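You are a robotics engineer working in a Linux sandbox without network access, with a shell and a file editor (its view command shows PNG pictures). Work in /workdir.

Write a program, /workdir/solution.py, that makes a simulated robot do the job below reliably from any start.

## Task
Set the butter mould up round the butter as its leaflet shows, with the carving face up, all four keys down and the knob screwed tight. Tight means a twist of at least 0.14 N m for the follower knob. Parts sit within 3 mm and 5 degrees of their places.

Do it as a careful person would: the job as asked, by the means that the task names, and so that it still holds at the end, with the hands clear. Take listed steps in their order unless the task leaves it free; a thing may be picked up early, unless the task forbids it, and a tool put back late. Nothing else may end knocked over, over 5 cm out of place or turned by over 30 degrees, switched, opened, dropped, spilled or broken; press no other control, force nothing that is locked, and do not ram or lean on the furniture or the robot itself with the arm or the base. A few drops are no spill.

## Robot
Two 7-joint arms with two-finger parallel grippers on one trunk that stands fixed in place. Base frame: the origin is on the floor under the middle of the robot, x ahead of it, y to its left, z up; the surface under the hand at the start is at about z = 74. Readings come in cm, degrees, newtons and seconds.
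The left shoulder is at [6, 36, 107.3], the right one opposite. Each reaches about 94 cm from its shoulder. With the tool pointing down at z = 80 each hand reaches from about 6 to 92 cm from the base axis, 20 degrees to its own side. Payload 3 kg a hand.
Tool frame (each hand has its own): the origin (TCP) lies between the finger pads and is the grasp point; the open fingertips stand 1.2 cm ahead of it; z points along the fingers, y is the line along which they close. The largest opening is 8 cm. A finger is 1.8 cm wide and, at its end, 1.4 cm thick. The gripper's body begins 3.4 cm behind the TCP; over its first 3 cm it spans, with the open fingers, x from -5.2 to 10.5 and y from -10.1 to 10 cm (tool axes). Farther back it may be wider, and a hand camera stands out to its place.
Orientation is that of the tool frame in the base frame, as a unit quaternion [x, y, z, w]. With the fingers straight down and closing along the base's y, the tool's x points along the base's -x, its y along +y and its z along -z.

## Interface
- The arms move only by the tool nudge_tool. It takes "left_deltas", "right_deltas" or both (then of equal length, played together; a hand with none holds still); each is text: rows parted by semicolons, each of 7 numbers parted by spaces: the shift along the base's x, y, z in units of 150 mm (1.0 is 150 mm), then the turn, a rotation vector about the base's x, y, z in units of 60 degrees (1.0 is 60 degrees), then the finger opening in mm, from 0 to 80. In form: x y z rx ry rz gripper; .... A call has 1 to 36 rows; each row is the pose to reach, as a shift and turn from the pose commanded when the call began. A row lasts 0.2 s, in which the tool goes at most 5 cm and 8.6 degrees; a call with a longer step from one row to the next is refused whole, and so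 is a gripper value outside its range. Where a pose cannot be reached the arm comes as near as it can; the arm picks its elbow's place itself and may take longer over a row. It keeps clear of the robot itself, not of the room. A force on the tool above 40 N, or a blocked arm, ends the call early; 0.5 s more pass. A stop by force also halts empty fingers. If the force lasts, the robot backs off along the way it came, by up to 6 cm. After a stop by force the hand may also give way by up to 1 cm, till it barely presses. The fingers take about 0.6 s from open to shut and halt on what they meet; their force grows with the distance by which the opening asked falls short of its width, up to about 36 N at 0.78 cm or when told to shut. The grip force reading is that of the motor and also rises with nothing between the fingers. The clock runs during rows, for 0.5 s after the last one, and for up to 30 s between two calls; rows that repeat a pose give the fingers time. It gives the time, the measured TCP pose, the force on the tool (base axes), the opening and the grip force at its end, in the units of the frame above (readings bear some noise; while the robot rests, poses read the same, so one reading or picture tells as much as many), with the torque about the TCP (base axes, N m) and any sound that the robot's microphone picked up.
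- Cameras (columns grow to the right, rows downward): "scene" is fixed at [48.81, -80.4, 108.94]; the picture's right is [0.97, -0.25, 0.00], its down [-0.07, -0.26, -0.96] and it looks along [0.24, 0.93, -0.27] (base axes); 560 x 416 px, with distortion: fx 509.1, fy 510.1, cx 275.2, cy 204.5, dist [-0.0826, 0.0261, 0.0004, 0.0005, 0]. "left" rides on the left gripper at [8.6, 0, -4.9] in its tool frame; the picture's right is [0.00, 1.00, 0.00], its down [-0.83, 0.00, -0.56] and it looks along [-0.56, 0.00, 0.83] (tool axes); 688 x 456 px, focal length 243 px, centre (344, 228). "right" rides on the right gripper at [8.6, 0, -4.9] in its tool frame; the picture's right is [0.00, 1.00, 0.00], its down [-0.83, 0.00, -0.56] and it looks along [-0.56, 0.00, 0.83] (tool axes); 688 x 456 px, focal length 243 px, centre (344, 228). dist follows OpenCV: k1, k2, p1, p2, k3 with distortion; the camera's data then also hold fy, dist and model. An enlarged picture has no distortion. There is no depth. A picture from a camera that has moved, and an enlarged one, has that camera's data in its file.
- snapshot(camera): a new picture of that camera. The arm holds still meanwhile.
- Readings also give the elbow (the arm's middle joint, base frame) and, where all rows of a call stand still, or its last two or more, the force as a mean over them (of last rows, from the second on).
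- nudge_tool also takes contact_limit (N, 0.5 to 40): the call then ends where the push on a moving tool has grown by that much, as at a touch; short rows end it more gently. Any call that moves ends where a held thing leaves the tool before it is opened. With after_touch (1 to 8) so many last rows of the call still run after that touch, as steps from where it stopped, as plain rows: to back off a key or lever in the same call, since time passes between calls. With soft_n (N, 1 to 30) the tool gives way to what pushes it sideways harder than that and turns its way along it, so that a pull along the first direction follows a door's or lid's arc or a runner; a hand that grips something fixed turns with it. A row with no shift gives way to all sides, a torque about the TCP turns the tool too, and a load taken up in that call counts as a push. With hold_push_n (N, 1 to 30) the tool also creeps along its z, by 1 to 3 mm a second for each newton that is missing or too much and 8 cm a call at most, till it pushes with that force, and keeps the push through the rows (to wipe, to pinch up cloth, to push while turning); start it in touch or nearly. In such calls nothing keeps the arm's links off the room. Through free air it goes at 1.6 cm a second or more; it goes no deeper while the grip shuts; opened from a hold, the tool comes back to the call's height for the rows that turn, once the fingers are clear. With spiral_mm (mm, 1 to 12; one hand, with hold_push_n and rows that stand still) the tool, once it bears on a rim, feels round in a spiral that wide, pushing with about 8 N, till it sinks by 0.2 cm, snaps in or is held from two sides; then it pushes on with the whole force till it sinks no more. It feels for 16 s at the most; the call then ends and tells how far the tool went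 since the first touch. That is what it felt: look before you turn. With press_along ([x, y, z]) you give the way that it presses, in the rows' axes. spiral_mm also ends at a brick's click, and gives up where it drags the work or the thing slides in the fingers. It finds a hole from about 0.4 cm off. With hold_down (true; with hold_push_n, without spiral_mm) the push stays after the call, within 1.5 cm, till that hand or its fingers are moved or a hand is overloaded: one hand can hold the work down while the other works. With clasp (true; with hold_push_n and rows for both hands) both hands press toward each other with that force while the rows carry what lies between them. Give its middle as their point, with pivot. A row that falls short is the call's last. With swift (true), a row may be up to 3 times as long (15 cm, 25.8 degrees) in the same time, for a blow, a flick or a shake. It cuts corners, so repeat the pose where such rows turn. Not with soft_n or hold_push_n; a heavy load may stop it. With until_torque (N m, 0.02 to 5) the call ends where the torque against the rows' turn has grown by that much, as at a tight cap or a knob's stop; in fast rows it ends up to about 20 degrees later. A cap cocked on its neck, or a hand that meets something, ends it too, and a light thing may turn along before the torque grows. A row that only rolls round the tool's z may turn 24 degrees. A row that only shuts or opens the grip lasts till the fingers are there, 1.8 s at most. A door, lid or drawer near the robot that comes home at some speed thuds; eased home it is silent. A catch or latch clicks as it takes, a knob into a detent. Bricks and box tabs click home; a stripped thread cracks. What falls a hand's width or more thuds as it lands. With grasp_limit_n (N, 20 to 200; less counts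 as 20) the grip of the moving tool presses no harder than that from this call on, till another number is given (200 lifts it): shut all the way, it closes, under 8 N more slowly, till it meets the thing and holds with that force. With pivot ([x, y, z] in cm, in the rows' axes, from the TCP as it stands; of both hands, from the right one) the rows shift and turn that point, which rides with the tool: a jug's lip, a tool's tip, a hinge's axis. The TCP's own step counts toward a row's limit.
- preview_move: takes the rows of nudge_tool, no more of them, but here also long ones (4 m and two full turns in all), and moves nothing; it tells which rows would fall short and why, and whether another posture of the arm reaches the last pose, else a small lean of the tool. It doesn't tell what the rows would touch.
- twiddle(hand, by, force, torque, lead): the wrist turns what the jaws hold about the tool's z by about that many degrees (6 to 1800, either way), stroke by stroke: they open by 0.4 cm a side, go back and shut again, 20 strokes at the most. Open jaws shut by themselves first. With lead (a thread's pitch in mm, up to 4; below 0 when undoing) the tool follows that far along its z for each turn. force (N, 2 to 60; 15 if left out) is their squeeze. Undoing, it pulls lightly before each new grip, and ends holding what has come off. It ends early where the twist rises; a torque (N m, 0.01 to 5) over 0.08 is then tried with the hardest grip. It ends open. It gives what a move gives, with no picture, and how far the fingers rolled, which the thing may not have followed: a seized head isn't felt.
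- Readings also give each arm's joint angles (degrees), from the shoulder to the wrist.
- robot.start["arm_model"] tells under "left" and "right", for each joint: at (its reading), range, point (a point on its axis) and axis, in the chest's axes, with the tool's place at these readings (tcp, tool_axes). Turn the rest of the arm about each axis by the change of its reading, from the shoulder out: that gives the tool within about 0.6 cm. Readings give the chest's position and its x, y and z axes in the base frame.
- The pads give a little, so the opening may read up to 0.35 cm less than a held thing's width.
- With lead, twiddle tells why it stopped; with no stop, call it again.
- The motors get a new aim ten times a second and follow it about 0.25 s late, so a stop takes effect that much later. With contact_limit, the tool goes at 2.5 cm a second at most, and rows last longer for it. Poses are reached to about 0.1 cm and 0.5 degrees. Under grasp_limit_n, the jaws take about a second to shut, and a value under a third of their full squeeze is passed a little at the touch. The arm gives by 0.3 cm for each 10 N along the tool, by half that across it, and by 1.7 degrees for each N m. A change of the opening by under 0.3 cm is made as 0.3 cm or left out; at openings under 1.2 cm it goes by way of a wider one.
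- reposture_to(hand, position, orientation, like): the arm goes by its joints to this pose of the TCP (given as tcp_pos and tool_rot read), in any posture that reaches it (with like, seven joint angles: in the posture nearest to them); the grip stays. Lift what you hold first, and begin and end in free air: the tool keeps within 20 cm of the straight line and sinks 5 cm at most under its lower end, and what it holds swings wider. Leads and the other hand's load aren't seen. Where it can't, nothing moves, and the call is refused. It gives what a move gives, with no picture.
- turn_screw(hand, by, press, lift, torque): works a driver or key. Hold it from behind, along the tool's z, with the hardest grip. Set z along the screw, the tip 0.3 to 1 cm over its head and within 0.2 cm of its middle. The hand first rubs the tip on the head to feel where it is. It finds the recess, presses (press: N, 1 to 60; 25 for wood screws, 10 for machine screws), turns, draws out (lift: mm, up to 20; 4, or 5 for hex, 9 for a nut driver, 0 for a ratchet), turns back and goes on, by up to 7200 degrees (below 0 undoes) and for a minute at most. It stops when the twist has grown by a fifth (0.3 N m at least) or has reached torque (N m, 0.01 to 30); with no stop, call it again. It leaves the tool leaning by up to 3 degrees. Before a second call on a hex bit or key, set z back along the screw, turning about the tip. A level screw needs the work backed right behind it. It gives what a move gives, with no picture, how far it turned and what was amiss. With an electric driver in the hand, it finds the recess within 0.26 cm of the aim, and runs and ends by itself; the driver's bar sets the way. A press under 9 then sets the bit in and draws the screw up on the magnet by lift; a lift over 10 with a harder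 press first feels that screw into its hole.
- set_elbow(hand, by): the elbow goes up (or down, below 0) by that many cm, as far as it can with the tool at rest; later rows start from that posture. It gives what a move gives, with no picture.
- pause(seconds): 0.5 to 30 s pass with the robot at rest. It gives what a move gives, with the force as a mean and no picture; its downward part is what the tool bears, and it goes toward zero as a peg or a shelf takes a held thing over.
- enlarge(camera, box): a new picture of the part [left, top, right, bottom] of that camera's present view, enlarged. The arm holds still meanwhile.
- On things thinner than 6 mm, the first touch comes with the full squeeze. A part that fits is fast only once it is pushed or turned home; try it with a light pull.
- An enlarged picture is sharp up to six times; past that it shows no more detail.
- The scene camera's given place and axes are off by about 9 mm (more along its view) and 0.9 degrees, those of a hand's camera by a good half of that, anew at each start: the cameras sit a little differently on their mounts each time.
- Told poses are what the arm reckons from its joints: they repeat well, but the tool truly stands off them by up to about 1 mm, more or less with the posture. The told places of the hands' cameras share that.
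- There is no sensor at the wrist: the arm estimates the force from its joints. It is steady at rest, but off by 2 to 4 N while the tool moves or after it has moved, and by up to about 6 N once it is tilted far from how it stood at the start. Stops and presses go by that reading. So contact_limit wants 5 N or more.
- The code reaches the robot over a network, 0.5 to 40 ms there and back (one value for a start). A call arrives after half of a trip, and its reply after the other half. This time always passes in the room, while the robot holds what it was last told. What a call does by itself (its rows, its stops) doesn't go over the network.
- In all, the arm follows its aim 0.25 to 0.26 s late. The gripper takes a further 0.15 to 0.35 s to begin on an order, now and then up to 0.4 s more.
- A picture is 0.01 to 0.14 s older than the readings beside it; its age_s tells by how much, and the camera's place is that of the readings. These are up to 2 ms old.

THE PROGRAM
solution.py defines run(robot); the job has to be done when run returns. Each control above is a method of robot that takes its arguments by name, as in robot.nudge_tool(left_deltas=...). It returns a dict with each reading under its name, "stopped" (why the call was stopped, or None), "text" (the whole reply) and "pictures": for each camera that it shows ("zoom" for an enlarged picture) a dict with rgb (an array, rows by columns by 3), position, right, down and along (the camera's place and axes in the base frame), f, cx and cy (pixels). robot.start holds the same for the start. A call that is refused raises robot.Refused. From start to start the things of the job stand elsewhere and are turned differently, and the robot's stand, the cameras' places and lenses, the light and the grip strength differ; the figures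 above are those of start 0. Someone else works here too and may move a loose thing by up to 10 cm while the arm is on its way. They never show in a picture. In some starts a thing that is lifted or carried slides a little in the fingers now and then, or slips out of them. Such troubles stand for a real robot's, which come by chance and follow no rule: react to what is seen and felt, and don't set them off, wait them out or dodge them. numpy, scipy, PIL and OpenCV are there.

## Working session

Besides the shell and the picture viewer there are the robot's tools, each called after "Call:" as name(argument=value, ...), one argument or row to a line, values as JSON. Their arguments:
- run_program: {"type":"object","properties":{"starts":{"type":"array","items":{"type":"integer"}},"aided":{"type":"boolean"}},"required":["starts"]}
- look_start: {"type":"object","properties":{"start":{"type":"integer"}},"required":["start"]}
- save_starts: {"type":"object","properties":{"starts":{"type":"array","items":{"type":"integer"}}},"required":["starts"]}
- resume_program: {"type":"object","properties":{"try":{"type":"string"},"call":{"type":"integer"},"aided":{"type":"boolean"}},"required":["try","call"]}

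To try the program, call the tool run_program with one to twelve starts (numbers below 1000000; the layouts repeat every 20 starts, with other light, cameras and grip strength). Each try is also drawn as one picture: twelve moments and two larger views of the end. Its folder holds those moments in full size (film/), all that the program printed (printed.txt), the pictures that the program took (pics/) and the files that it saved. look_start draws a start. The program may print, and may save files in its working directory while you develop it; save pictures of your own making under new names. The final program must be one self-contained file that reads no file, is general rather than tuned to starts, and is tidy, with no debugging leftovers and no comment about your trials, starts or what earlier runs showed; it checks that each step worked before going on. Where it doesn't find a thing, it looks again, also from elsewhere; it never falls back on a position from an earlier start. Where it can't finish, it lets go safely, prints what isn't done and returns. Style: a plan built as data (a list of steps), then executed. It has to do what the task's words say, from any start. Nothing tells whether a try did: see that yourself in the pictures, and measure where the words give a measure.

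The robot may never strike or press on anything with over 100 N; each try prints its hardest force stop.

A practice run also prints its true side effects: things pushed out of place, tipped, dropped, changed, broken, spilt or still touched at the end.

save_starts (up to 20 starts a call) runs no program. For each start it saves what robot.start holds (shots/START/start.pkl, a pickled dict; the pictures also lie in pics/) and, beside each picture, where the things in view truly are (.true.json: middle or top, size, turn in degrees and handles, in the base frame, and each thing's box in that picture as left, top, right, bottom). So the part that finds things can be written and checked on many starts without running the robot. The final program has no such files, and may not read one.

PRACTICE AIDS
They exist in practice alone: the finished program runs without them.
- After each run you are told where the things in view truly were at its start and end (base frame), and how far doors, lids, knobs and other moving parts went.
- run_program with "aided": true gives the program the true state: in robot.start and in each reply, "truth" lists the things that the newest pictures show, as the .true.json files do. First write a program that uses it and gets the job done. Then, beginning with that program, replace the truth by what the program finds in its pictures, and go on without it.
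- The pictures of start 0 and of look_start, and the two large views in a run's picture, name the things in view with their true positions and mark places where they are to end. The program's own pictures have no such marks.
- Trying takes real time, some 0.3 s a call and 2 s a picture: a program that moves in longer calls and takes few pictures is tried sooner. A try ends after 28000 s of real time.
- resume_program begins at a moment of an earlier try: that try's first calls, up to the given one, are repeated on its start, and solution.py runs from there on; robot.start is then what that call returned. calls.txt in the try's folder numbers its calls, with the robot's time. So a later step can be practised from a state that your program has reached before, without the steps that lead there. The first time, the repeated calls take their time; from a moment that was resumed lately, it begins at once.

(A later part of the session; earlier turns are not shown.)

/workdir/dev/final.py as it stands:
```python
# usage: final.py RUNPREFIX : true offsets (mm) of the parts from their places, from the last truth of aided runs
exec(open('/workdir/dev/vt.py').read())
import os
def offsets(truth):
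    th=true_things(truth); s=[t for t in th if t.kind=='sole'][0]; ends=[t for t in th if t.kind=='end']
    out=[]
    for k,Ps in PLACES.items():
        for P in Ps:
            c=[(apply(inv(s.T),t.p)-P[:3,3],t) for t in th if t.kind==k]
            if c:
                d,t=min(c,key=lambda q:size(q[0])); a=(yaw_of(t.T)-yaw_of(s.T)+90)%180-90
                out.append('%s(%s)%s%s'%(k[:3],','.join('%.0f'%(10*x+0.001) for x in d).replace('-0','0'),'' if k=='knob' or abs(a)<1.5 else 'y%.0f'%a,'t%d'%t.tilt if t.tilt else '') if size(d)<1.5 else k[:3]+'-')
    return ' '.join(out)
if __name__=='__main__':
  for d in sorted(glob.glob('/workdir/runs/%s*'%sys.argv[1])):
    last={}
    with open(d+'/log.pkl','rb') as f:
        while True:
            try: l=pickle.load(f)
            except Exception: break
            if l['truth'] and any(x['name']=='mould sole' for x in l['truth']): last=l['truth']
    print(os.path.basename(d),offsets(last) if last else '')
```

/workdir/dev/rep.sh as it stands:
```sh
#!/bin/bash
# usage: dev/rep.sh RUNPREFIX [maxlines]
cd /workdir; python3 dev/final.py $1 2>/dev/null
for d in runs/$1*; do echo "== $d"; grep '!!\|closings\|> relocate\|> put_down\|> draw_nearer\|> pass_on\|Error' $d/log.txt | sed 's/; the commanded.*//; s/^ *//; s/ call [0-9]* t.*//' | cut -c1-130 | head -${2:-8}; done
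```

Call:
run_program(
  starts=[141,126,128,130,113,115,117,118,119],
  aided=true,
)

```text
start 141: the program ran to its end; ended at 976 s after 425 calls; force stops 0; side effects: none; picture: runs/065_start141/film.png
truly, at the start (base frame, cm): mould sole middle [65.7, -5.8, 75.4], turned 96.0 degrees; mould end middle [64.9, 32.1, 78.5], turned -87.0 degrees; mould side middle [77.3, 23.6, 78.0], turned -87.0 degrees; mould end middle [65.2, 26.1, 78.5], turned -87.0 degrees; mould side middle [82.8, 23.9, 78.0], turned -87.0 degrees; mould key middle [71.0, 19.8, 77.2], turned -87.0 degrees; mould key middle [71.2, 13.8, 77.2], turned -87.0 degrees; mould key middle [66.0, 19.6, 77.2], turned -87.0 degrees; mould key middle [66.2, 13.6, 77.2], turned -87.0 degrees; carved print plate middle [71.0, -31.0, 75.8], turned -90.0 degrees; butter block middle [88.3, -29.5, 76.7], turned -90.0 degrees; mould follower middle [56.7, -34.7, 76.8], turned 110.0 degrees; follower knob middle [51.4, 16.8, 75.8], turned 152.0 degrees; mould rack middle [70.8, 23.3, 74.9], turned -87.0 degrees; mould parts board middle [71.0, -31.0, 74.6], turned -90.0 degrees; striped shirt middle [72.2, 49.6, 77.0], its own corners (two of the hem, then the upper outer ends) [[73.3, 46.4, 74.9], [74.0, 49.0, 74.1], [80.8, 55.4, 74.1], [62.2, 46.9, 74.2]], the middle of its top edge [70.5, 53.9, 74.2], 21% lying open
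truly, at the end (base frame, cm): mould sole middle [60.4, -5.5, 75.4], turned 96.0 degrees; mould end middle [59.5, 2.3, 79.5], turned 96.0 degrees; mould side middle [64.0, -5.2, 80.0], turned -84.0 degrees; mould end middle [61.2, -13.4, 79.5], turned -84.0 degrees; mould side middle [87.5, 24.1, 75.8], turned -87.0 degrees; mould key middle [71.0, 19.8, 77.2], turned -87.0 degrees; mould key middle [71.2, 13.8, 77.2], turned -87.0 degrees; mould key middle [66.0, 19.6, 77.2], turned -87.0 degrees; mould key middle [66.2, 13.6, 77.2], turned -87.0 degrees; carved print plate middle [60.4, -5.5, 77.1], turned -84.0 degrees; butter block middle [60.3, -5.6, 79.8], turned -84.0 degrees; mould follower middle [56.7, -34.7, 76.8], turned 110.0 degrees; follower knob middle [51.4, 16.8, 75.8], turned 152.0 degrees; striped shirt middle [72.2, 49.6, 77.0], its own corners (two of the hem, then the upper outer ends) [[73.3, 46.4, 74.9], [74.0, 49.0, 74.1], [80.8, 55.4, 74.1], [62.2, 46.9, 74.2]], the middle of its top edge [70.5, 53.9, 74.2], 21% lying open; mould parts board middle [71.0, -31.0, 74.6], turned -90.0 degrees; mould rack middle [70.8, 23.3, 74.9], turned -87.0 degrees
hang on tenons side 1: the left hand stopped in row 4 (left hand): the held thing left the tool; the commanded pose is now the measured one
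hang on tenons side 1: the side cannot be found
hang on tenons side 1: the side lies where no hand can take it
hang on tenons side 1: the side lies where no hand can take it
hang on tenons side 1: the side lies where no hand can take it
Not done: hang on tenons side 1; slide home side 1; fit part key 0; fit part key 1; fit part key 2; fit part key 3; fit part follower 0; fit part knob 0; inspect

start 126: the program ran to its end; ended at 870 s after 403 calls; force stops 0; side effects: none; picture: runs/065_start126/film.png
truly, at the start (base frame, cm): mould sole middle [70.0, 4.6, 75.4], turned -85.0 degrees; mould end middle [60.3, 42.1, 78.5], turned -87.0 degrees; mould side middle [72.8, 33.8, 78.0], turned -87.0 degrees; mould end middle [60.6, 36.1, 78.5], turned -87.0 degrees; mould side middle [78.3, 34.1, 78.0], turned -87.0 degrees; mould key middle [66.5, 29.9, 77.2], turned -87.0 degrees; mould key middle [66.8, 23.9, 77.2], turned -87.0 degrees; mould key middle [61.5, 29.7, 77.2], turned -87.0 degrees; mould key middle [61.8, 23.7, 77.2], turned -87.0 degrees; carved print plate middle [65.7, -20.9, 75.8], turned -93.0 degrees; butter block middle [82.7, -27.4, 76.7], turned 88.0 degrees; mould follower middle [47.9, -19.3, 76.4], turned -60.0 degrees; follower knob middle [46.6, 30.7, 75.7], turned -29.0 degrees; mould rack middle [66.3, 33.4, 74.9], turned -87.0 degrees; mould parts board middle [65.7, -20.9, 74.6], turned -93.0 degrees; striped shirt middle [67.1, 59.6, 77.0], its own corners (two of the hem, then the upper outer ends) [[68.3, 56.4, 74.9], [69.0, 59.0, 74.1], [75.8, 65.4, 74.1], [57.2, 56.9, 74.2]], the middle of its top edge [65.5, 64.0, 74.2], 21% lying open
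truly, at the end (base frame, cm): mould sole middle [67.6, 4.9, 75.4], turned -86.0 degrees; mould end middle [67.0, 12.8, 79.5], turned 94.0 degrees; mould side middle [71.4, 5.2, 80.0], turned -86.0 degrees; mould end middle [68.2, -3.0, 79.5], turned 94.0 degrees; mould side middle [63.8, 4.6, 80.0], turned -86.0 degrees; mould key middle [62.1, 12.4, 82.0], turned 94.0 degrees; mould key middle [71.9, 13.1, 82.0], turned -86.0 degrees; mould key middle [63.2, -3.4, 82.0], turned 94.0 degrees; mould key middle [73.1, -2.6, 82.0], turned -86.0 degrees; carved print plate middle [67.6, 4.9, 77.1], turned -86.0 degrees; butter block middle [67.6, 4.8, 79.8], turned 95.0 degrees; mould follower middle [67.5, 5.0, 83.5], turned -85.0 degrees; follower knob middle [67.5, 5.0, 86.7], turned -40.0 degrees; mould rack middle [66.3, 33.2, 74.9], turned -87.0 degrees; striped shirt middle [67.1, 59.6, 77.0], its own corners (two of the hem, then the upper outer ends) [[68.3, 56.4, 74.9], [69.0, 59.0, 74.1], [75.8, 65.4, 74.1], [57.2, 56.9, 74.2]], the middle of its top edge [65.5, 64.0, 74.2], 21% lying open; mould parts board middle [65.7, -20.8, 74.6], turned -93.0 degrees
The mould is set up.

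start 128: the program ran to its end; ended at 897 s after 427 calls; force stops 0; side effects: none; picture: runs/065_start128/film.png
truly, at the start (base frame, cm): mould sole middle [67.6, -1.6, 75.4], turned -87.0 degrees; mould end middle [60.6, 35.1, 78.5], turned -92.0 degrees; mould side middle [72.2, 25.6, 78.0], turned -92.0 degrees; mould end middle [60.4, 29.1, 78.5], turned -92.0 degrees; mould side middle [77.7, 25.4, 78.0], turned -92.0 degrees; mould key middle [65.6, 22.4, 77.2], turned -92.0 degrees; mould key middle [65.3, 16.4, 77.2], turned -92.0 degrees; mould key middle [60.6, 22.6, 77.2], turned -92.0 degrees; mould key middle [60.3, 16.6, 77.2], turned -92.0 degrees; carved print plate middle [67.7, -35.9, 75.8], turned 80.0 degrees; butter block middle [78.8, -28.6, 77.4], turned 94.0 degrees; mould follower middle [52.2, -30.2, 76.8], turned -115.0 degrees; follower knob middle [45.8, 24.6, 75.6], turned -160.0 degrees; mould parts board middle [67.1, -28.3, 74.6], turned -85.0 degrees; mould rack middle [65.7, 25.9, 74.9], turned -92.0 degrees; striped shirt middle [67.2, 54.6, 77.0], its own corners (two of the hem, then the upper outer ends) [[68.3, 51.4, 74.9], [69.0, 54.0, 74.1], [75.8, 60.4, 74.1], [57.2, 51.9, 74.2]], the middle of its top edge [65.5, 58.9, 74.2], 21% lying open
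truly, at the end (base frame, cm): mould sole middle [62.5, -2.7, 75.4], turned -87.0 degrees; mould end middle [62.2, 5.2, 79.5], turned 92.0 degrees; mould side middle [66.3, -2.6, 80.0], turned -88.0 degrees; mould end middle [62.8, -10.6, 79.5], turned 92.0 degrees; mould side middle [58.7, -2.8, 80.0], turned -88.0 degrees; mould key middle [57.3, 4.9, 82.0], turned 92.0 degrees; mould key middle [67.1, 5.4, 82.0], turned -88.0 degrees; mould key middle [57.9, -10.9, 82.0], turned 92.0 degrees; mould key middle [67.7, -10.5, 82.0], turned -88.0 degrees; carved print plate middle [62.5, -2.8, 77.1], turned 93.0 degrees; butter block middle [62.6, -2.8, 79.8], turned 93.0 degrees; mould follower middle [62.5, -2.7, 83.5], turned -86.0 degrees; follower knob middle [62.5, -2.7, 86.7], turned 170.0 degrees; striped shirt middle [67.2, 54.6, 77.0], its own corners (two of the hem, then the upper outer ends) [[68.3, 51.4, 74.9], [69.0, 54.0, 74.1], [75.8, 60.4, 74.1], [57.2, 51.9, 74.2]], the middle of its top edge [65.5, 58.9, 74.2], 21% lying open; mould parts board middle [67.1, -28.3, 74.6], turned -85.0 degrees; mould rack middle [65.7, 25.8, 74.9], turned -92.0 degrees
The mould is set up.

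start 130: the program ran to its end; ended at 1440 s after 656 calls; force stops 0; side effects: none; picture: runs/065_start130/film.png
truly, at the start (base frame, cm): mould sole middle [76.6, 10.1, 75.4], turned -99.0 degrees; mould end middle [68.6, 49.0, 78.5], turned -97.0 degrees; mould side middle [79.3, 38.5, 78.0], turned -97.0 degrees; mould end middle [67.8, 43.0, 78.5], turned -97.0 degrees; mould side middle [84.8, 37.8, 78.0], turned -97.0 degrees; mould key middle [72.4, 35.9, 77.2], turned -97.0 degrees; mould key middle [71.7, 29.9, 77.2], turned -97.0 degrees; mould key middle [67.5, 36.5, 77.2], turned -97.0 degrees; mould key middle [66.7, 30.6, 77.2], turned -97.0 degrees; carved print plate middle [67.7, -21.7, 75.8], turned 98.0 degrees; butter block middle [85.8, -17.8, 77.4], turned -179.0 degrees; mould follower middle [54.5, -13.5, 76.4], turned -60.0 degrees; follower knob middle [60.1, 32.3, 77.6], turned -148.0 degrees; mould parts board middle [72.1, -17.2, 74.6], turned -88.0 degrees; mould rack middle [72.9, 39.3, 74.9], turned -97.0 degrees
truly, at the end (base frame, cm): mould sole middle [68.3, 10.2, 75.4], turned -98.0 degrees; mould end middle [69.5, 18.0, 79.5], turned 81.0 degrees; mould side middle [72.0, 9.6, 80.0], turned -99.0 degrees; mould end middle [67.1, 2.3, 79.5], turned -99.0 degrees; mould side middle [64.5, 10.7, 80.0], turned -99.0 degrees; mould key middle [64.6, 18.7, 82.0], turned 81.0 degrees; mould key middle [74.3, 17.2, 82.0], turned -99.0 degrees; mould key middle [62.2, 3.1, 82.0], turned -99.0 degrees; mould key middle [71.9, 1.6, 82.0], turned 81.0 degrees; carved print plate middle [68.3, 10.2, 77.1], turned 82.0 degrees; butter block middle [68.2, 10.1, 79.8], turned -98.0 degrees; mould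 follower middle [68.3, 10.1, 83.5], turned -98.0 degrees; follower knob middle [68.3, 10.1, 86.7], turned 151.0 degrees; mould rack middle [72.9, 39.2, 74.9], turned -97.0 degrees; striped shirt middle [72.2, 64.6, 77.0], its own corners (two of the hem, then the upper outer ends) [[73.3, 61.4, 74.9], [74.0, 64.0, 74.1], [80.8, 70.4, 74.1], [62.2, 62.0, 74.1]], the middle of its top edge [70.5, 68.9, 74.2], 21% lying open
fit part end 1: the left hand stopped in row 4 (left hand): the held thing left the tool; the commanded pose is now the measured one
hang on tenons side 0: the left hand stopped in row 4 (left hand): the held thing left the tool; the commanded pose is now the measured one
fit part plate 0: the plate lies where no hand can take it
fit part plate 0: the plate lies where no hand can take it
fit part plate 0: the plate lies where no hand can take it
fit part plate 0: the plate lies where no hand can take it
Not done: fit part plate 0

start 113: the program ran to its end; ended at 834 s after 381 calls; force stops 0; side effects: none; picture: runs/065_start113/film.png
truly, at the start (base frame, cm): mould sole middle [63.1, 7.3, 75.4], turned -3.0 degrees; mould end middle [60.0, 42.7, 78.5], turned -86.0 degrees; mould side middle [72.6, 34.5, 78.0], turned -86.0 degrees; mould end middle [60.4, 36.7, 78.5], turned -86.0 degrees; mould side middle [78.1, 34.9, 78.0], turned -86.0 degrees; mould key middle [66.4, 30.6, 77.2], turned -86.0 degrees; mould key middle [66.8, 24.6, 77.2], turned -86.0 degrees; mould key middle [61.4, 30.3, 77.2], turned -86.0 degrees; mould key middle [61.8, 24.3, 77.2], turned -86.0 degrees; carved print plate middle [67.3, -26.5, 75.8], turned 92.0 degrees; butter block middle [81.4, -23.0, 77.2], turned 160.0 degrees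; mould follower middle [52.7, -17.6, 76.8], turned -41.0 degrees; follower knob middle [44.8, 22.4, 75.7], turned -156.0 degrees; mould rack middle [66.1, 34.1, 74.9], turned -86.0 degrees
truly, at the end (base frame, cm): mould sole middle [63.1, 7.3, 75.4], turned -3.0 degrees; mould end middle [55.2, 7.7, 79.5], turned -3.0 degrees; mould side middle [63.4, 11.1, 80.0], turned -3.0 degrees; mould end middle [71.0, 6.8, 79.5], turned -3.0 degrees; mould side middle [62.9, 3.4, 80.0], turned -3.0 degrees; mould key middle [54.9, 2.8, 82.0], turned -3.0 degrees; mould key middle [55.5, 12.6, 82.0], turned -3.0 degrees; mould key middle [70.8, 1.9, 82.0], turned -3.0 degrees; mould key middle [71.3, 11.7, 82.0], turned -3.0 degrees; butter block middle [63.1, 7.3, 79.8], turned -3.0 degrees; mould follower middle [63.1, 7.3, 83.5], turned 178.0 degrees; follower knob middle [63.1, 7.3, 86.7], turned 177.0 degrees; mould rack middle [66.1, 34.1, 74.9], turned -86.0 degrees; striped shirt middle [67.1, 59.6, 77.0], its own corners (two of the hem, then the upper outer ends) [[68.3, 56.4, 74.9], [69.0, 59.0, 74.1], [75.8, 65.4, 74.1], [57.2, 56.9, 74.2]], the middle of its top edge [65.5, 64.0, 74.2], 21% lying open; mould parts board middle [66.0, -21.0, 74.6], turned -90.0 degrees
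The mould is set up.

start 115: the program ran to its end; ended at 1070 s after 537 calls; force stops 0; side effects: none; picture: runs/065_start115/film.png
truly, at the start (base frame, cm): mould sole middle [72.1, -2.3, 75.4], turned -4.0 degrees; mould end middle [62.0, 35.8, 78.5], turned -93.0 degrees; mould side middle [73.5, 26.3, 78.0], turned -93.0 degrees; mould end middle [61.7, 29.8, 78.5], turned -93.0 degrees; mould side middle [79.0, 26.0, 78.0], turned -93.0 degrees; mould key middle [66.9, 23.1, 77.2], turned -93.0 degrees; mould key middle [66.6, 17.1, 77.2], turned -93.0 degrees; mould key middle [61.9, 23.3, 77.2], turned -93.0 degrees; mould key middle [61.6, 17.3, 77.2], turned -93.0 degrees; carved print plate middle [66.2, -26.7, 75.8], turned -93.0 degrees; butter block middle [82.1, -37.4, 76.8], turned 37.0 degrees; mould follower middle [50.9, -26.4, 76.7], turned -115.0 degrees; follower knob middle [47.0, 25.5, 75.7], turned 79.0 degrees; mould rack middle [67.1, 26.6, 74.9], turned -93.0 degrees; mould parts board middle [66.2, -26.7, 74.6], turned -93.0 degrees
truly, at the end (base frame, cm): mould sole middle [64.9, 0.9, 75.4], turned -4.0 degrees; mould end middle [57.0, 1.5, 79.5], turned -5.0 degrees; mould side middle [65.2, 4.7, 80.0], turned -5.0 degrees; mould end middle [72.8, 0.2, 79.5], turned -5.0 degrees; mould side middle [64.5, -2.9, 80.0], turned -5.0 degrees; mould key middle [56.5, -3.4, 82.0], turned -5.0 degrees; mould key middle [57.2, 6.4, 82.0], turned -5.0 degrees; mould key middle [72.4, -4.7, 82.0], turned -5.0 degrees; mould key middle [73.2, 5.2, 82.0], turned -5.0 degrees; carved print plate middle [65.0, 0.9, 77.1], turned 176.0 degrees; butter block middle [65.0, 0.9, 79.8], turned -4.0 degrees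; mould follower middle [64.7, 0.9, 83.5], turned -3.0 degrees; follower knob middle [64.7, 0.9, 86.7], turned -172.0 degrees; striped shirt middle [67.1, 54.6, 77.0], its own corners (two of the hem, then the upper outer ends) [[68.3, 51.4, 74.9], [69.0, 54.0, 74.1], [75.8, 60.4, 74.1], [57.2, 51.9, 74.2]], the middle of its top edge [65.5, 59.0, 74.2], 21% lying open; mould parts board middle [66.2, -26.7, 74.6], turned -93.0 degrees; mould rack middle [67.1, 26.6, 74.9], turned -93.0 degrees
fit part butter 0: the butter has slipped out
fit part butter 0: the butter has slipped out
The mould is set up.

start 117: the program ran to its end; ended at 1310 s after 586 calls; force stops 0; side effects: none; picture: runs/065_start117/film.png
truly, at the start (base frame, cm): mould sole middle [67.5, -9.6, 75.4], turned -95.0 degrees; mould end middle [61.7, 28.4, 78.5], turned -92.0 degrees; mould side middle [73.3, 18.9, 78.0], turned -92.0 degrees; mould end middle [61.4, 22.4, 78.5], turned -92.0 degrees; mould side middle [78.8, 18.7, 78.0], turned -92.0 degrees; mould key middle [66.6, 15.7, 77.2], turned -92.0 degrees; mould key middle [66.4, 9.7, 77.2], turned -92.0 degrees; mould key middle [61.7, 15.9, 77.2], turned -92.0 degrees; mould key middle [61.4, 9.9, 77.2], turned -92.0 degrees; carved print plate middle [64.2, -45.9, 75.7], turned 118.0 degrees; butter block middle [66.2, -29.6, 77.4], turned -156.0 degrees; mould follower middle [51.0, -32.8, 76.8], turned -113.0 degrees; follower knob middle [53.8, 16.3, 77.6], turned -89.0 degrees; mould parts board middle [66.0, -36.0, 74.6], turned -90.0 degrees; mould rack middle [66.8, 19.2, 74.9], turned -92.0 degrees; striped shirt middle [67.2, 44.6, 77.0], its own corners (two of the hem, then the upper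 outer ends) [[68.3, 41.4, 74.9], [69.0, 44.0, 74.1], [75.8, 50.4, 74.1], [57.2, 41.9, 74.2]], the middle of its top edge [65.5, 48.9, 74.2], 21% lying open
truly, at the end (base frame, cm): mould sole middle [58.1, -8.7, 75.4], turned -95.0 degrees; mould end middle [58.9, -0.8, 79.5], turned 85.0 degrees; mould side middle [61.9, -9.0, 80.0], turned -96.0 degrees; mould end middle [57.4, -16.5, 79.5], turned 84.0 degrees; mould side middle [54.4, -8.3, 80.0], turned -96.0 degrees; mould key middle [54.0, -0.3, 82.0], turned 84.0 degrees; mould key middle [63.8, -1.3, 82.0], turned -96.0 degrees; mould key middle [52.5, -16.0, 82.0], turned 84.0 degrees; mould key middle [62.3, -17.0, 82.0], turned -96.0 degrees; mould follower middle [58.2, -8.7, 83.5], turned -95.0 degrees; follower knob middle [58.2, -8.7, 86.7], turned 99.0 degrees; striped shirt middle [67.2, 44.6, 77.0], its own corners (two of the hem, then the upper outer ends) [[68.3, 41.4, 74.9], [69.0, 44.0, 74.1], [75.8, 50.4, 74.1], [57.2, 41.9, 74.2]], the middle of its top edge [65.5, 48.9, 74.2], 21% lying open; mould parts board middle [66.0, -36.0, 74.6], turned -90.0 degrees; mould rack middle [66.8, 19.1, 74.9], turned -92.0 degrees
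fit part knob 0: the left hand stopped in row 4 (left hand): the held thing left the tool; the commanded pose is now the measured one
fit part knob 0: the knob cannot be found
fit part knob 0: the knob cannot be found
The mould is set up.

start 118: the program ran to its end; ended at 899 s after 425 calls; force stops 1, the hardest at 40 N; side effects: none; picture: runs/065_start118/film.png
truly, at the start (base frame, cm): mould sole middle [67.7, 0.5, 75.4], turned -169.0 degrees; mould end middle [61.8, 36.2, 78.5], turned -91.0 degrees; mould side middle [73.7, 27.1, 78.0], turned -91.0 degrees; mould end middle [61.7, 30.2, 78.5], turned -91.0 degrees; mould side middle [79.2, 27.0, 78.0], turned -91.0 degrees; mould key middle [67.1, 23.7, 77.2], turned -91.0 degrees; mould key middle [67.0, 17.7, 77.2], turned -91.0 degrees; mould key middle [62.1, 23.7, 77.2], turned -91.0 degrees; mould key middle [62.0, 17.7, 77.2], turned -91.0 degrees; carved print plate middle [66.9, -25.2, 75.8], turned -91.0 degrees; butter block middle [75.7, -32.8, 77.4], turned 97.0 degrees; mould follower middle [48.3, -23.5, 76.4], turned -166.0 degrees; follower knob middle [55.1, 24.1, 77.6], turned -173.0 degrees; mould parts board middle [66.9, -25.2, 74.6], turned -91.0 degrees; mould rack middle [67.2, 27.2, 74.9], turned -91.0 degrees; striped shirt middle [67.1, 54.6, 77.0], its own corners (two of the hem, then the upper outer ends) [[68.3, 51.4, 74.9], [69.0, 54.0, 74.1], [75.8, 60.4, 74.1], [57.2, 51.9, 74.2]], the middle of its top edge [65.5, 59.0, 74.2], 21% lying open
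truly, at the end (base frame, cm): mould sole middle [58.2, 1.5, 75.4], turned -170.0 degrees; mould end middle [66.0, 2.9, 79.5], turned 10.0 degrees; mould side middle [58.9, -2.2, 80.0], turned -170.0 degrees; mould end middle [50.4, 0.1, 79.5], turned 10.0 degrees; mould side middle [57.5, 5.2, 80.0], turned 10.0 degrees; mould key middle [65.2, 7.8, 82.0], turned 10.0 degrees; mould key middle [66.9, -2.0, 82.0], turned 10.0 degrees; mould key middle [49.6, 5.0, 82.0], turned 10.0 degrees; mould key middle [51.3, -4.8, 82.0], turned 10.0 degrees; butter block middle [58.2, 1.3, 79.8], turned 10.0 degrees; mould follower middle [58.1, 1.5, 83.5], turned -168.0 degrees; follower knob middle [58.1, 1.5, 86.7], turned 162.0 degrees; striped shirt middle [67.1, 54.6, 77.0], its own corners (two of the hem, then the upper outer ends) [[68.3, 51.4, 74.9], [69.0, 54.0, 74.1], [75.8, 60.4, 74.1], [57.2, 51.9, 74.2]], the middle of its top edge [65.5, 59.0, 74.2], 21% lying open; mould rack middle [67.2, 27.0, 74.9], turned -91.0 degrees; mould parts board middle [66.9, -25.2, 74.6], turned -91.0 degrees
The mould is set up.

start 119: the program ran to its end; ended at 875 s after 439 calls; force stops 0; side effects: none; picture: runs/065_start119/film.png
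truly, at the start (base frame, cm): mould sole middle [66.1, 1.1, 75.4], turned 176.0 degrees; mould end middle [62.9, 36.0, 78.5], turned -93.0 degrees; mould side middle [74.4, 26.3, 78.0], turned -93.0 degrees; mould end middle [62.6, 30.0, 78.5], turned -93.0 degrees; mould side middle [79.9, 26.0, 78.0], turned -93.0 degrees; mould key middle [67.7, 23.2, 77.2], turned -93.0 degrees; mould key middle [67.4, 17.2, 77.2], turned -93.0 degrees; mould key middle [62.7, 23.5, 77.2], turned -93.0 degrees; mould key middle [62.4, 17.5, 77.2], turned -93.0 degrees; carved print plate middle [68.7, -27.5, 75.8], turned 80.0 degrees; butter block middle [76.9, -21.0, 77.4], turned 87.0 degrees; mould follower middle [54.8, -19.5, 76.8], turned -94.0 degrees; follower knob middle [47.5, 22.7, 75.7], turned 131.0 degrees; mould parts board middle [67.8, -24.8, 74.6], turned -92.0 degrees; mould rack middle [67.9, 26.7, 74.9], turned -93.0 degrees; striped shirt middle [67.2, 54.6, 77.0], its own corners (two of the hem, then the upper outer ends) [[68.3, 51.4, 74.9], [69.0, 54.0, 74.1], [75.8, 60.4, 74.1], [57.2, 51.9, 74.2]], the middle of its top edge [65.5, 58.9, 74.2], 21% lying open
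truly, at the end (base frame, cm): mould sole middle [66.1, 1.1, 75.4], turned 176.0 degrees; mould end middle [58.2, 1.7, 79.5], turned -5.0 degrees; mould side middle [66.4, 4.9, 80.0], turned -5.0 degrees; mould end middle [74.0, 0.5, 79.5], turned -5.0 degrees; mould side middle [65.8, -2.7, 80.0], turned -5.0 degrees; mould key middle [57.9, -3.2, 82.0], turned -5.0 degrees; mould key middle [58.6, 6.7, 82.0], turned -5.0 degrees; mould key middle [73.6, -4.5, 82.0], turned -5.0 degrees; mould key middle [74.4, 5.4, 82.0], turned -5.0 degrees; carved print plate middle [66.2, 1.1, 77.1], turned -4.0 degrees; butter block middle [66.1, 1.2, 79.8], turned -4.0 degrees; mould follower middle [66.0, 1.1, 83.5], turned 177.0 degrees; follower knob middle [66.0, 1.1, 86.7], turned -170.0 degrees; striped shirt middle [67.2, 54.6, 77.0], its own corners (two of the hem, then the upper outer ends) [[68.3, 51.4, 74.9], [69.0, 54.0, 74.1], [75.8, 60.4, 74.1], [57.2, 51.9, 74.2]], the middle of its top edge [65.5, 58.9, 74.2], 21% lying open; mould rack middle [67.9, 26.7, 74.9], turned -93.0 degrees; mould parts board middle [67.8, -24.8, 74.6], turned -92.0 degrees
The mould is set up.
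```

```bash
cd /workdir; dev/rep.sh 065 3 2>&1 | cut -c1-230 | head -60; awk '{k=$3; for(i=1;i<=NF;i++) if($i~/^(FIT|PASS|LAY|HOOK|NONE)$/) c[k" "$i]++} END{for(x in c) print x,c[x]}' v/cov1.txt | sort; tail -1 v/cov1.txt
```

```text
065_start113 end(0,0,0) end(0,-1,0) pla(1,-1,0) but(0,0,0) sid(0,-2,0) sid(1,1,0) key(-1,0,0) key(0,0,0) key(1,-1,0) key(1,-1,0) fol(0,0,0) kno(0,0,0)
065_start115 end(0,0,0)t2 end(0,-1,0) pla(1,0,0) but(1,0,0) sid(-1,-1,0) sid(0,1,0) key(-2,0,0)t2 key(-2,1,0)t2 key(0,-2,0) key(1,0,0) fol(-2,0,0) kno(-2,0,0)
065_start117 end(0,1,0) end(-1,0,0) pla(-1,0,0) but(-1,1,0) sid(-1,0,0) sid(0,1,0) key(-1,1,0) key(0,1,0) key(-1,-1,0) key(0,0,0) fol(0,1,0) kno(0,1,0)
065_start118 end(0,0,0) end(0,0,0) pla(-1,1,0) but(0,2,0) sid(0,0,0) sid(0,0,0) key(-1,-1,0) key(-1,1,0) key(0,-1,0) key(0,1,0) fol(1,0,0)y2 kno(1,0,0)
065_start119 end(0,0,0) end(0,0,0) pla(-1,0,0) but(0,-1,0) sid(0,-1,0) sid(0,1,0) key(-1,0,0) key(0,2,0) key(0,-2,0) key(0,0,0) fol(1,0,0) kno(1,0,0)
065_start126 end(0,0,0)t1 end(0,0,0) pla(0,0,0) but(1,0,0) sid(0,-1,0) sid(0,1,0) key(0,-1,0)t1 key(0,0,0)t1 key(1,-1,0) key(0,1,0) fol(-1,-1,0) kno(-1,-1,0)
065_start128 end(0,1,0) end(0,-1,0) pla(1,0,0) but(1,1,0) sid(-1,-1,0) sid(1,1,0) key(0,1,0) key(1,1,0) key(0,-1,0) key(2,-1,0) fol(0,0,0) kno(0,0,0)
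065_start130 end(0,1,0) end(1,-1,0) pla(0,0,0) but(1,-1,0) sid(0,-1,0) sid(1,0,0) key(0,0,0) key(1,1,0) key(0,-2,0) key(1,-1,0) fol(1,0,0) kno(1,0,0)
065_start141 end(0,0,0) end(0,1,0) pla(0,0,0) but(-1,1,0) sid(-1,1,0) sid- key- key- key- key- fol- kno-
== runs/065_start113
closings 24N n1 5.18>5.21/3.7
> pass_on right .
== runs/065_start115
closings 29N n2 5.46>5.36/3.5 5.46>5.47/1.9
!! measure_hold the butter has slipped out
closings 29N n14 5.23>5.08/4.7 5.25>5.26/0.7 5.26>5.26/0.8 5.28>5.33/0.0 5.30>5.33/0.0 5.32>5.33/0.1 5.34>5.33/0.1 5.34>5.33/1.1 5
== runs/065_start117
closings 39N n23 5.34>5.19/3.8 5.35>5.30/2.4 5.35>5.35/2.3 5.35>5.30/1.4 5.35>5.37/1.9 5.36>5.32/1.6 5.36>5.39/1.3 5.36>5.35/2.3 5
> pass_on left .
!! pass_on the left hand stopped in row 4 (left hand): the held thing left the tool
== runs/065_start118
> relocate sole@[66.22  0.02 75.41]/13/t0
closings 30N n14 5.23>5.10/3.3 5.24>5.27/2.2 5.26>5.29/0.0 5.28>5.29/0.1 5.30>5.29/0.0 5.32>5.29/0.1 5.34>5.29/0.5 5.34>5.38/2.4 5
> pass_on left .
== runs/065_start119
closings 28N n13 5.32>5.23/3.1 5.33>5.36/1.2 5.33>5.41/1.6 5.33>5.33/1.1 5.33>5.38/2.2 5.34>5.41/1.1 5.34>5.34/1.0 5.36>5.41/0.4 5
> pass_on left .
== runs/065_start126
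> draw_nearer butter@[ 82.86 -27.43  76.69]/88/t14
closings 24N n2 5.03>5.17/4.5 5.18>5.30/1.9
> pass_on left .
== runs/065_start128
closings 28N n11 5.35>5.22/3.1 5.35>5.38/2.6 5.35>5.41/2.1 5.35>5.41/1.6 5.36>5.36/1.0 5.38>5.43/0.5 5.38>5.41/2.0 5.40>5.45/0.1 5
> pass_on left .
== runs/065_start130
!! fit_part the left hand stopped in row 4 (left hand): the held thing left the tool
> relocate end@[68.53 48.96 77.7 ]/-97/t0
> pass_on left .
== runs/065_start141
> draw_nearer butter@[ 88.39 -29.44  76.7 ]/90/t14
closings 26N n25 5.29>5.14/5.4 5.29>5.32/1.1 5.29>5.35/1.0 5.30>5.39/2.6 5.30>5.32/1.9 5.30>5.35/1.7 5.30>5.39/1.8 5.31>5.39/2.6 5
!! hang_on_tenons the left hand stopped in row 4 (left hand): the held thing left the tool
butter FIT 11
butter HOOK 1
butter NONE 1
butter PASS 1
end FIT 15
end LAY 5
end PASS 8
follower FIT 12
follower PASS 1
key NONE 23
key PASS 6
knob FIT 3
knob NONE 3
knob PASS 6
plate FIT 12
plate PASS 1
side FIT 20
side NONE 3
side PASS 4
138 13 side 1 [77.8 34.7 79. ] tilt 5 FIT roll 0 0s
```

```bash
cd /workdir && echo 130; grep -nE "inspect|misfit" runs/065_start130/log.txt | tail -32 | head -16 | cut -c1-170; echo 141; grep -nE -A14 "held thing left" runs/065_start141/log.txt | grep -vE "^\S+\s+\*|grip" | head -5 | cut -c1-200;  grep -nE "best_in|examine|!!" runs/065_start141/log.txt | tail -26 | head -19| cut -c1-150; echo 117; grep -nE "best_in knob|examine.*knob|!!" runs/065_start117/log.txt | cut -c1-150 | tail -40; echo 118; grep -nE -B6 -A4 "force on the tool|above 40|blocked" runs/065_start118/log.txt | cut -c1-220 | head -24
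```

```text
130
332:   misfit [v139,v140] 0.05 [-0.01  0.03 -0.03  0.74  0.14 -0.2 ] end 155/197 true[ 0.09 -0.03  0.03] 
333:   misfit [v139,v140] 0.06 [ 0.06  0.03 -0.03 -0.13 -0.4   0.02] end 157/206 true[ 0.14 -0.01  0.01] 
334:   misfit [v139,v140] 0.13 [ 0.08 -0.07 -0.07  0.05  0.05 -0.4 ] sid 183/206 true[0.07 0.06 0.05] 
335:   misfit [v139,v140] 0.12 [-0.02 -0.02 -0.1  -0.13 -0.81 -0.36] sid 191/241 true[0.08 0.01 0.09] 
336:   misfit [v139,v140] 0.07 [-0.04 -0.   -0.01  0.5   0.77 -0.76] key 76/82 true[0.06 0.   0.01] 
337:   misfit [v139,v140] 0.08 [-0.07  0.   -0.03  0.13  0.01 -0.55] key 74/76 true[0.1  0.04 0.03] 
338:   misfit [v139,v140] 0.11 [ 0.08 -0.01 -0.06  0.2   0.2  -0.44] key 47/58 true[ 0.05 -0.04  0.04] 
339:   misfit [v139,v140] 0.06 [-0.05  0.01 -0.04 -0.42  0.32 -0.54] key 74/77 true[ 0.14 -0.02  0.02] 
340:   misfit [v139,v140] 0.11 [-0.02 -0.04  0.11 -0.1   0.61  0.37] fol 228/243 true[ 0.14 -0.02 -0.17] 
341:   misfit [v139,v140] 0.05 [-0.02  0.    0.04  0.25  0.31  0.01] kno 90/111 true[ 0.15 -0.05 -0.06] 
349:  > inspect call 634 t 1333.4
351:   misfit [v143,v144] 0.05 [ 0.    0.03 -0.03  0.75  0.01 -0.18] end 156/199 true[ 0.07 -0.01  0.04] 
352:   misfit [v143,v144] 0.07 [ 0.05  0.01 -0.   -0.23 -0.36  0.01] end 158/208 true[ 0.14  0.02 -0.01] 
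353:   misfit [v143,v144] 0.14 [ 0.07 -0.08 -0.08  0.03  0.15 -0.45] sid 177/202 true[0.07 0.09 0.07] 
354:   misfit [v143,v144] 0.12 [-0.02 -0.01 -0.09 -0.15 -0.75 -0.36] sid 194/245 true[0.07 0.03 0.09] 
355:   misfit [v143,v144] 0.07 [-0.02 -0.03 -0.03  0.14  0.65 -0.9 ] key 68/74 true[0.03 0.03 0.03] 
141
138:  !! hang_on_tenons the left hand stopped in row 4 (left hand): the held thing left the tool; the commanded pose is now the measured one
139- > recover call 300 t 517.8
141-  > inspect call 303 t 523.4
142-   examine [v62,v63] sole@[60.38 -5.44 75.38]/96/t0 sol 256/317 end 277/361 end 239/304 pla 52/74 but 116/124 sid 246/299 true[ 0.02 -0.06  0.02] 
143-   misfit [v62,v63] 0.08 [-0.03 -0.03  0.07 -0.15  0.01 -0.15] end 282/362 true[-0.02 -0.08 -0.06] 
161:   examine None side@[83.99 24.71 78.88]/-88/t10 sid 145/385 true[ 3.51 -0.61 -3.08] 
162:   best_in side 0.59 side@[80.85 23.98 75.94]/93/t90 (6s)
163:   examine None side@[80.85 23.98 75.94]/-87/t90 sid 187/376 true[ 6.65  0.12 -0.14] 
164:   !! relocate the side cannot be found
168:   examine [v83,v84] sole@[60.4  -5.44 75.38]/96/t0 sol 262/316 end 270/359 end 242/304 pla 61/73 but 118/125 sid 257/299 true[ 0.   -0.06  0.02] 
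175:  examine None side@[80.85 23.98 75.94]/-87/t90 sid 195/398 true[ 6.65  0.12 -0.14] 
177:   best_in side 0.65 side@[79.43 23.18 77.07]/92/t81 
178:   best_in side 0.85 side@[80.55 25.53 85.91]/-3/t88 (46s)
179:   examine None side@[80.55 25.53 85.91]/177/t88 sid 190/375 true[  6.95  -1.43 -10.11] 
180:   best_in side 0.77 side@[82.78 24.54 78.13]/93/t4 
181:   best_in side 0.70 side@[82.69 26.52 86.31]/93/t97 (48s)
182:   examine None side@[82.78 24.54 78.13]/93/t4 sid 129/316 true[ 4.72 -0.44 -2.33] 
183:   best_in side 0.68 side@[80.91 23.85 76.05]/93/t91 (5s)
184:   examine None side@[80.91 23.85 76.05]/93/t91 sid 199/387 true[ 6.59  0.25 -0.25] 
185:   best_in side 0.72 side@[83.84 24.97 79.39]/92/t6 
186:   best_in side 0.64 side@[87.44 24.18 75.27]/93/t88 (45s)
187:   examine None side@[83.84 24.97 79.39]/92/t6 sid 168/401 true[ 3.66 -0.87 -3.59] 
188:   best_in side 0.68 side@[87.66 23.88 74.89]/91/t98 (6s)
189:   examine [v102,v103] side@[87.49 24.15 75.69]/93/t109 sid 220/326 true[ 0.01 -0.05  0.11] 
117
10:  best_in knob 0.86 knob@[53.87 16.3  77.7 ]/1/t95 (8s)
243:  examine [v106,v107] knob@[54.1  16.2  77.67]/1/t95 kno 176/203 true[-0.   -0.1  -0.07] 
251:   !! pass_on the left hand stopped in row 4 (left hand): the held thing left the tool; the commanded pose is now the measured one
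266:  examine None knob@[54.98 12.71 75.76]/1/t84 kno 19/189 true[-4.38 31.19 -0.06] 
268:   best_in knob 0.46 knob@[59.47  0.25 79.43]/-2/t1 
269:   best_in knob 0.46 knob@[54.09 -0.24 79.05]/50/t51 (16s)
270:   best_in knob 0.45 knob@[55.38  1.61 80.39]/68/t85 
271:   best_in knob 0.54 knob@[66.49  2.2  77.01]/-11/t59 (17s)
272:   best_in knob 0.72 knob@[50.73 42.56 76.07]/-3/t4 (3s)
273:   examine None knob@[50.73 42.56 76.07]/-3/t4 kno 27/105 true[-0.13  1.34 -0.37] 
274:   best_in knob 0.36 knob@[52.18 -1.1  79.04]/-1/t175 
275:   best_in knob 0.41 knob@[60.23  0.31 82.29]/56/t64 (15s)
276:   best_in knob 0.56 knob@[ 88.19 -14.42  77.16]/12/t85 (3s)
277:   examine None knob@[ 88.19 -14.42  77.16]/12/t85 kno 31/148 true[-37.59  58.32  -1.46] 
278:   !! relocate the knob cannot be found
293:  examine None knob@[ 88.19 -14.42  77.16]/12/t85 kno 26/136 true[-37.59  58.32  -1.46] 
295:   best_in knob 0.53 knob@[ 89.42 -13.56  80.32]/-2/t176 
296:   best_in knob 0.71 knob@[ 88.81 -13.04  77.68]/135/t52 (16s)
297:   examine None knob@[ 88.81 -13.04  77.68]/-45/t52 kno 33/146 true[-38.21  56.94  -1.98] 
298:   best_in knob 0.43 knob@[ 89.02 -14.32  78.56]/-21/t84 
299:   best_in knob 0.25 knob@[104.03 -21.64  76.44]/0/t136 (14s)
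300:   best_in knob 0.69 knob@[50.7  42.56 75.82]/4/t3 (4s)
301:   examine None knob@[50.7  42.56 75.82]/4/t3 kno 24/104 true[-0.1   1.34 -0.12] 
302:   best_in knob 0.40 knob@[ 90.5  -13.48  80.17]/-77/t85 
303:   best_in knob 0.50 knob@[ 90.33 -14.36  82.49]/24/t100 (18s)
304:   best_in knob 0.56 knob@[50.67 42.87 76.56]/1/t3 (4s)
305:   examine None knob@[50.67 42.87 76.56]/1/t3 kno 22/105 true[-0.07  1.03 -0.86] 
306:   !! relocate the knob cannot be found
321:  examine None knob@[50.67 42.87 76.56]/1/t3 kno 27/104 true[-0.07  1.03 -0.86] 
323:   best_in knob 0.87 knob@[50.53 43.79 75.85]/9/t80 
324:   examine [v148,v149] knob@[50.55 43.89 75.71]/8/t74 kno 149/174 true[ 0.05  0.01 -0.01] 
118
9-  best_in follower 0.86 follower@[ 48.42 -23.47  76.65]/14/t6 (8s)
10-  best_in knob 0.82 knob@[55.11 24.13 77.7 ]/-81/t94 (8s)
11-  best_in leaflet 0.81 leaflet@[93.96  2.05 87.37]/-92/t0 (6s)
12- > bring_sole_near call 19 t 45.2
13-  free_slide [-3.76 -1.37  0.  ] 
14-  confirm v8 True sole@[67.74  0.57 75.45]/11/t0 step[ 0.02 -0.01  0.02  0.   -0.03  0.04] sol 245/290 true[-0.04 -0.07 -0.05] 
15:     * right [61.46 -1.57 78.06] F [-0.3, 0.5, 0.9] gap 5.0 0.1 ['stopped in row 8 (right hand): the force on the tool passed its limit at 40 N (the readings are from after the stop)']
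16-  > relocate sole@[66.22  0.02 75.41]/13/t0 call 25 t 87.7
17-   best_in sole 0.66 sole@[58.28  1.49 75.42]/10/t0 
18-   examine [v11,v12] sole@[58.29  1.48 75.41]/10/t0 sol 456/682 true[-0.09  0.02 -0.01] 
19- > fit_part end 0 call 32 t 100.7
```

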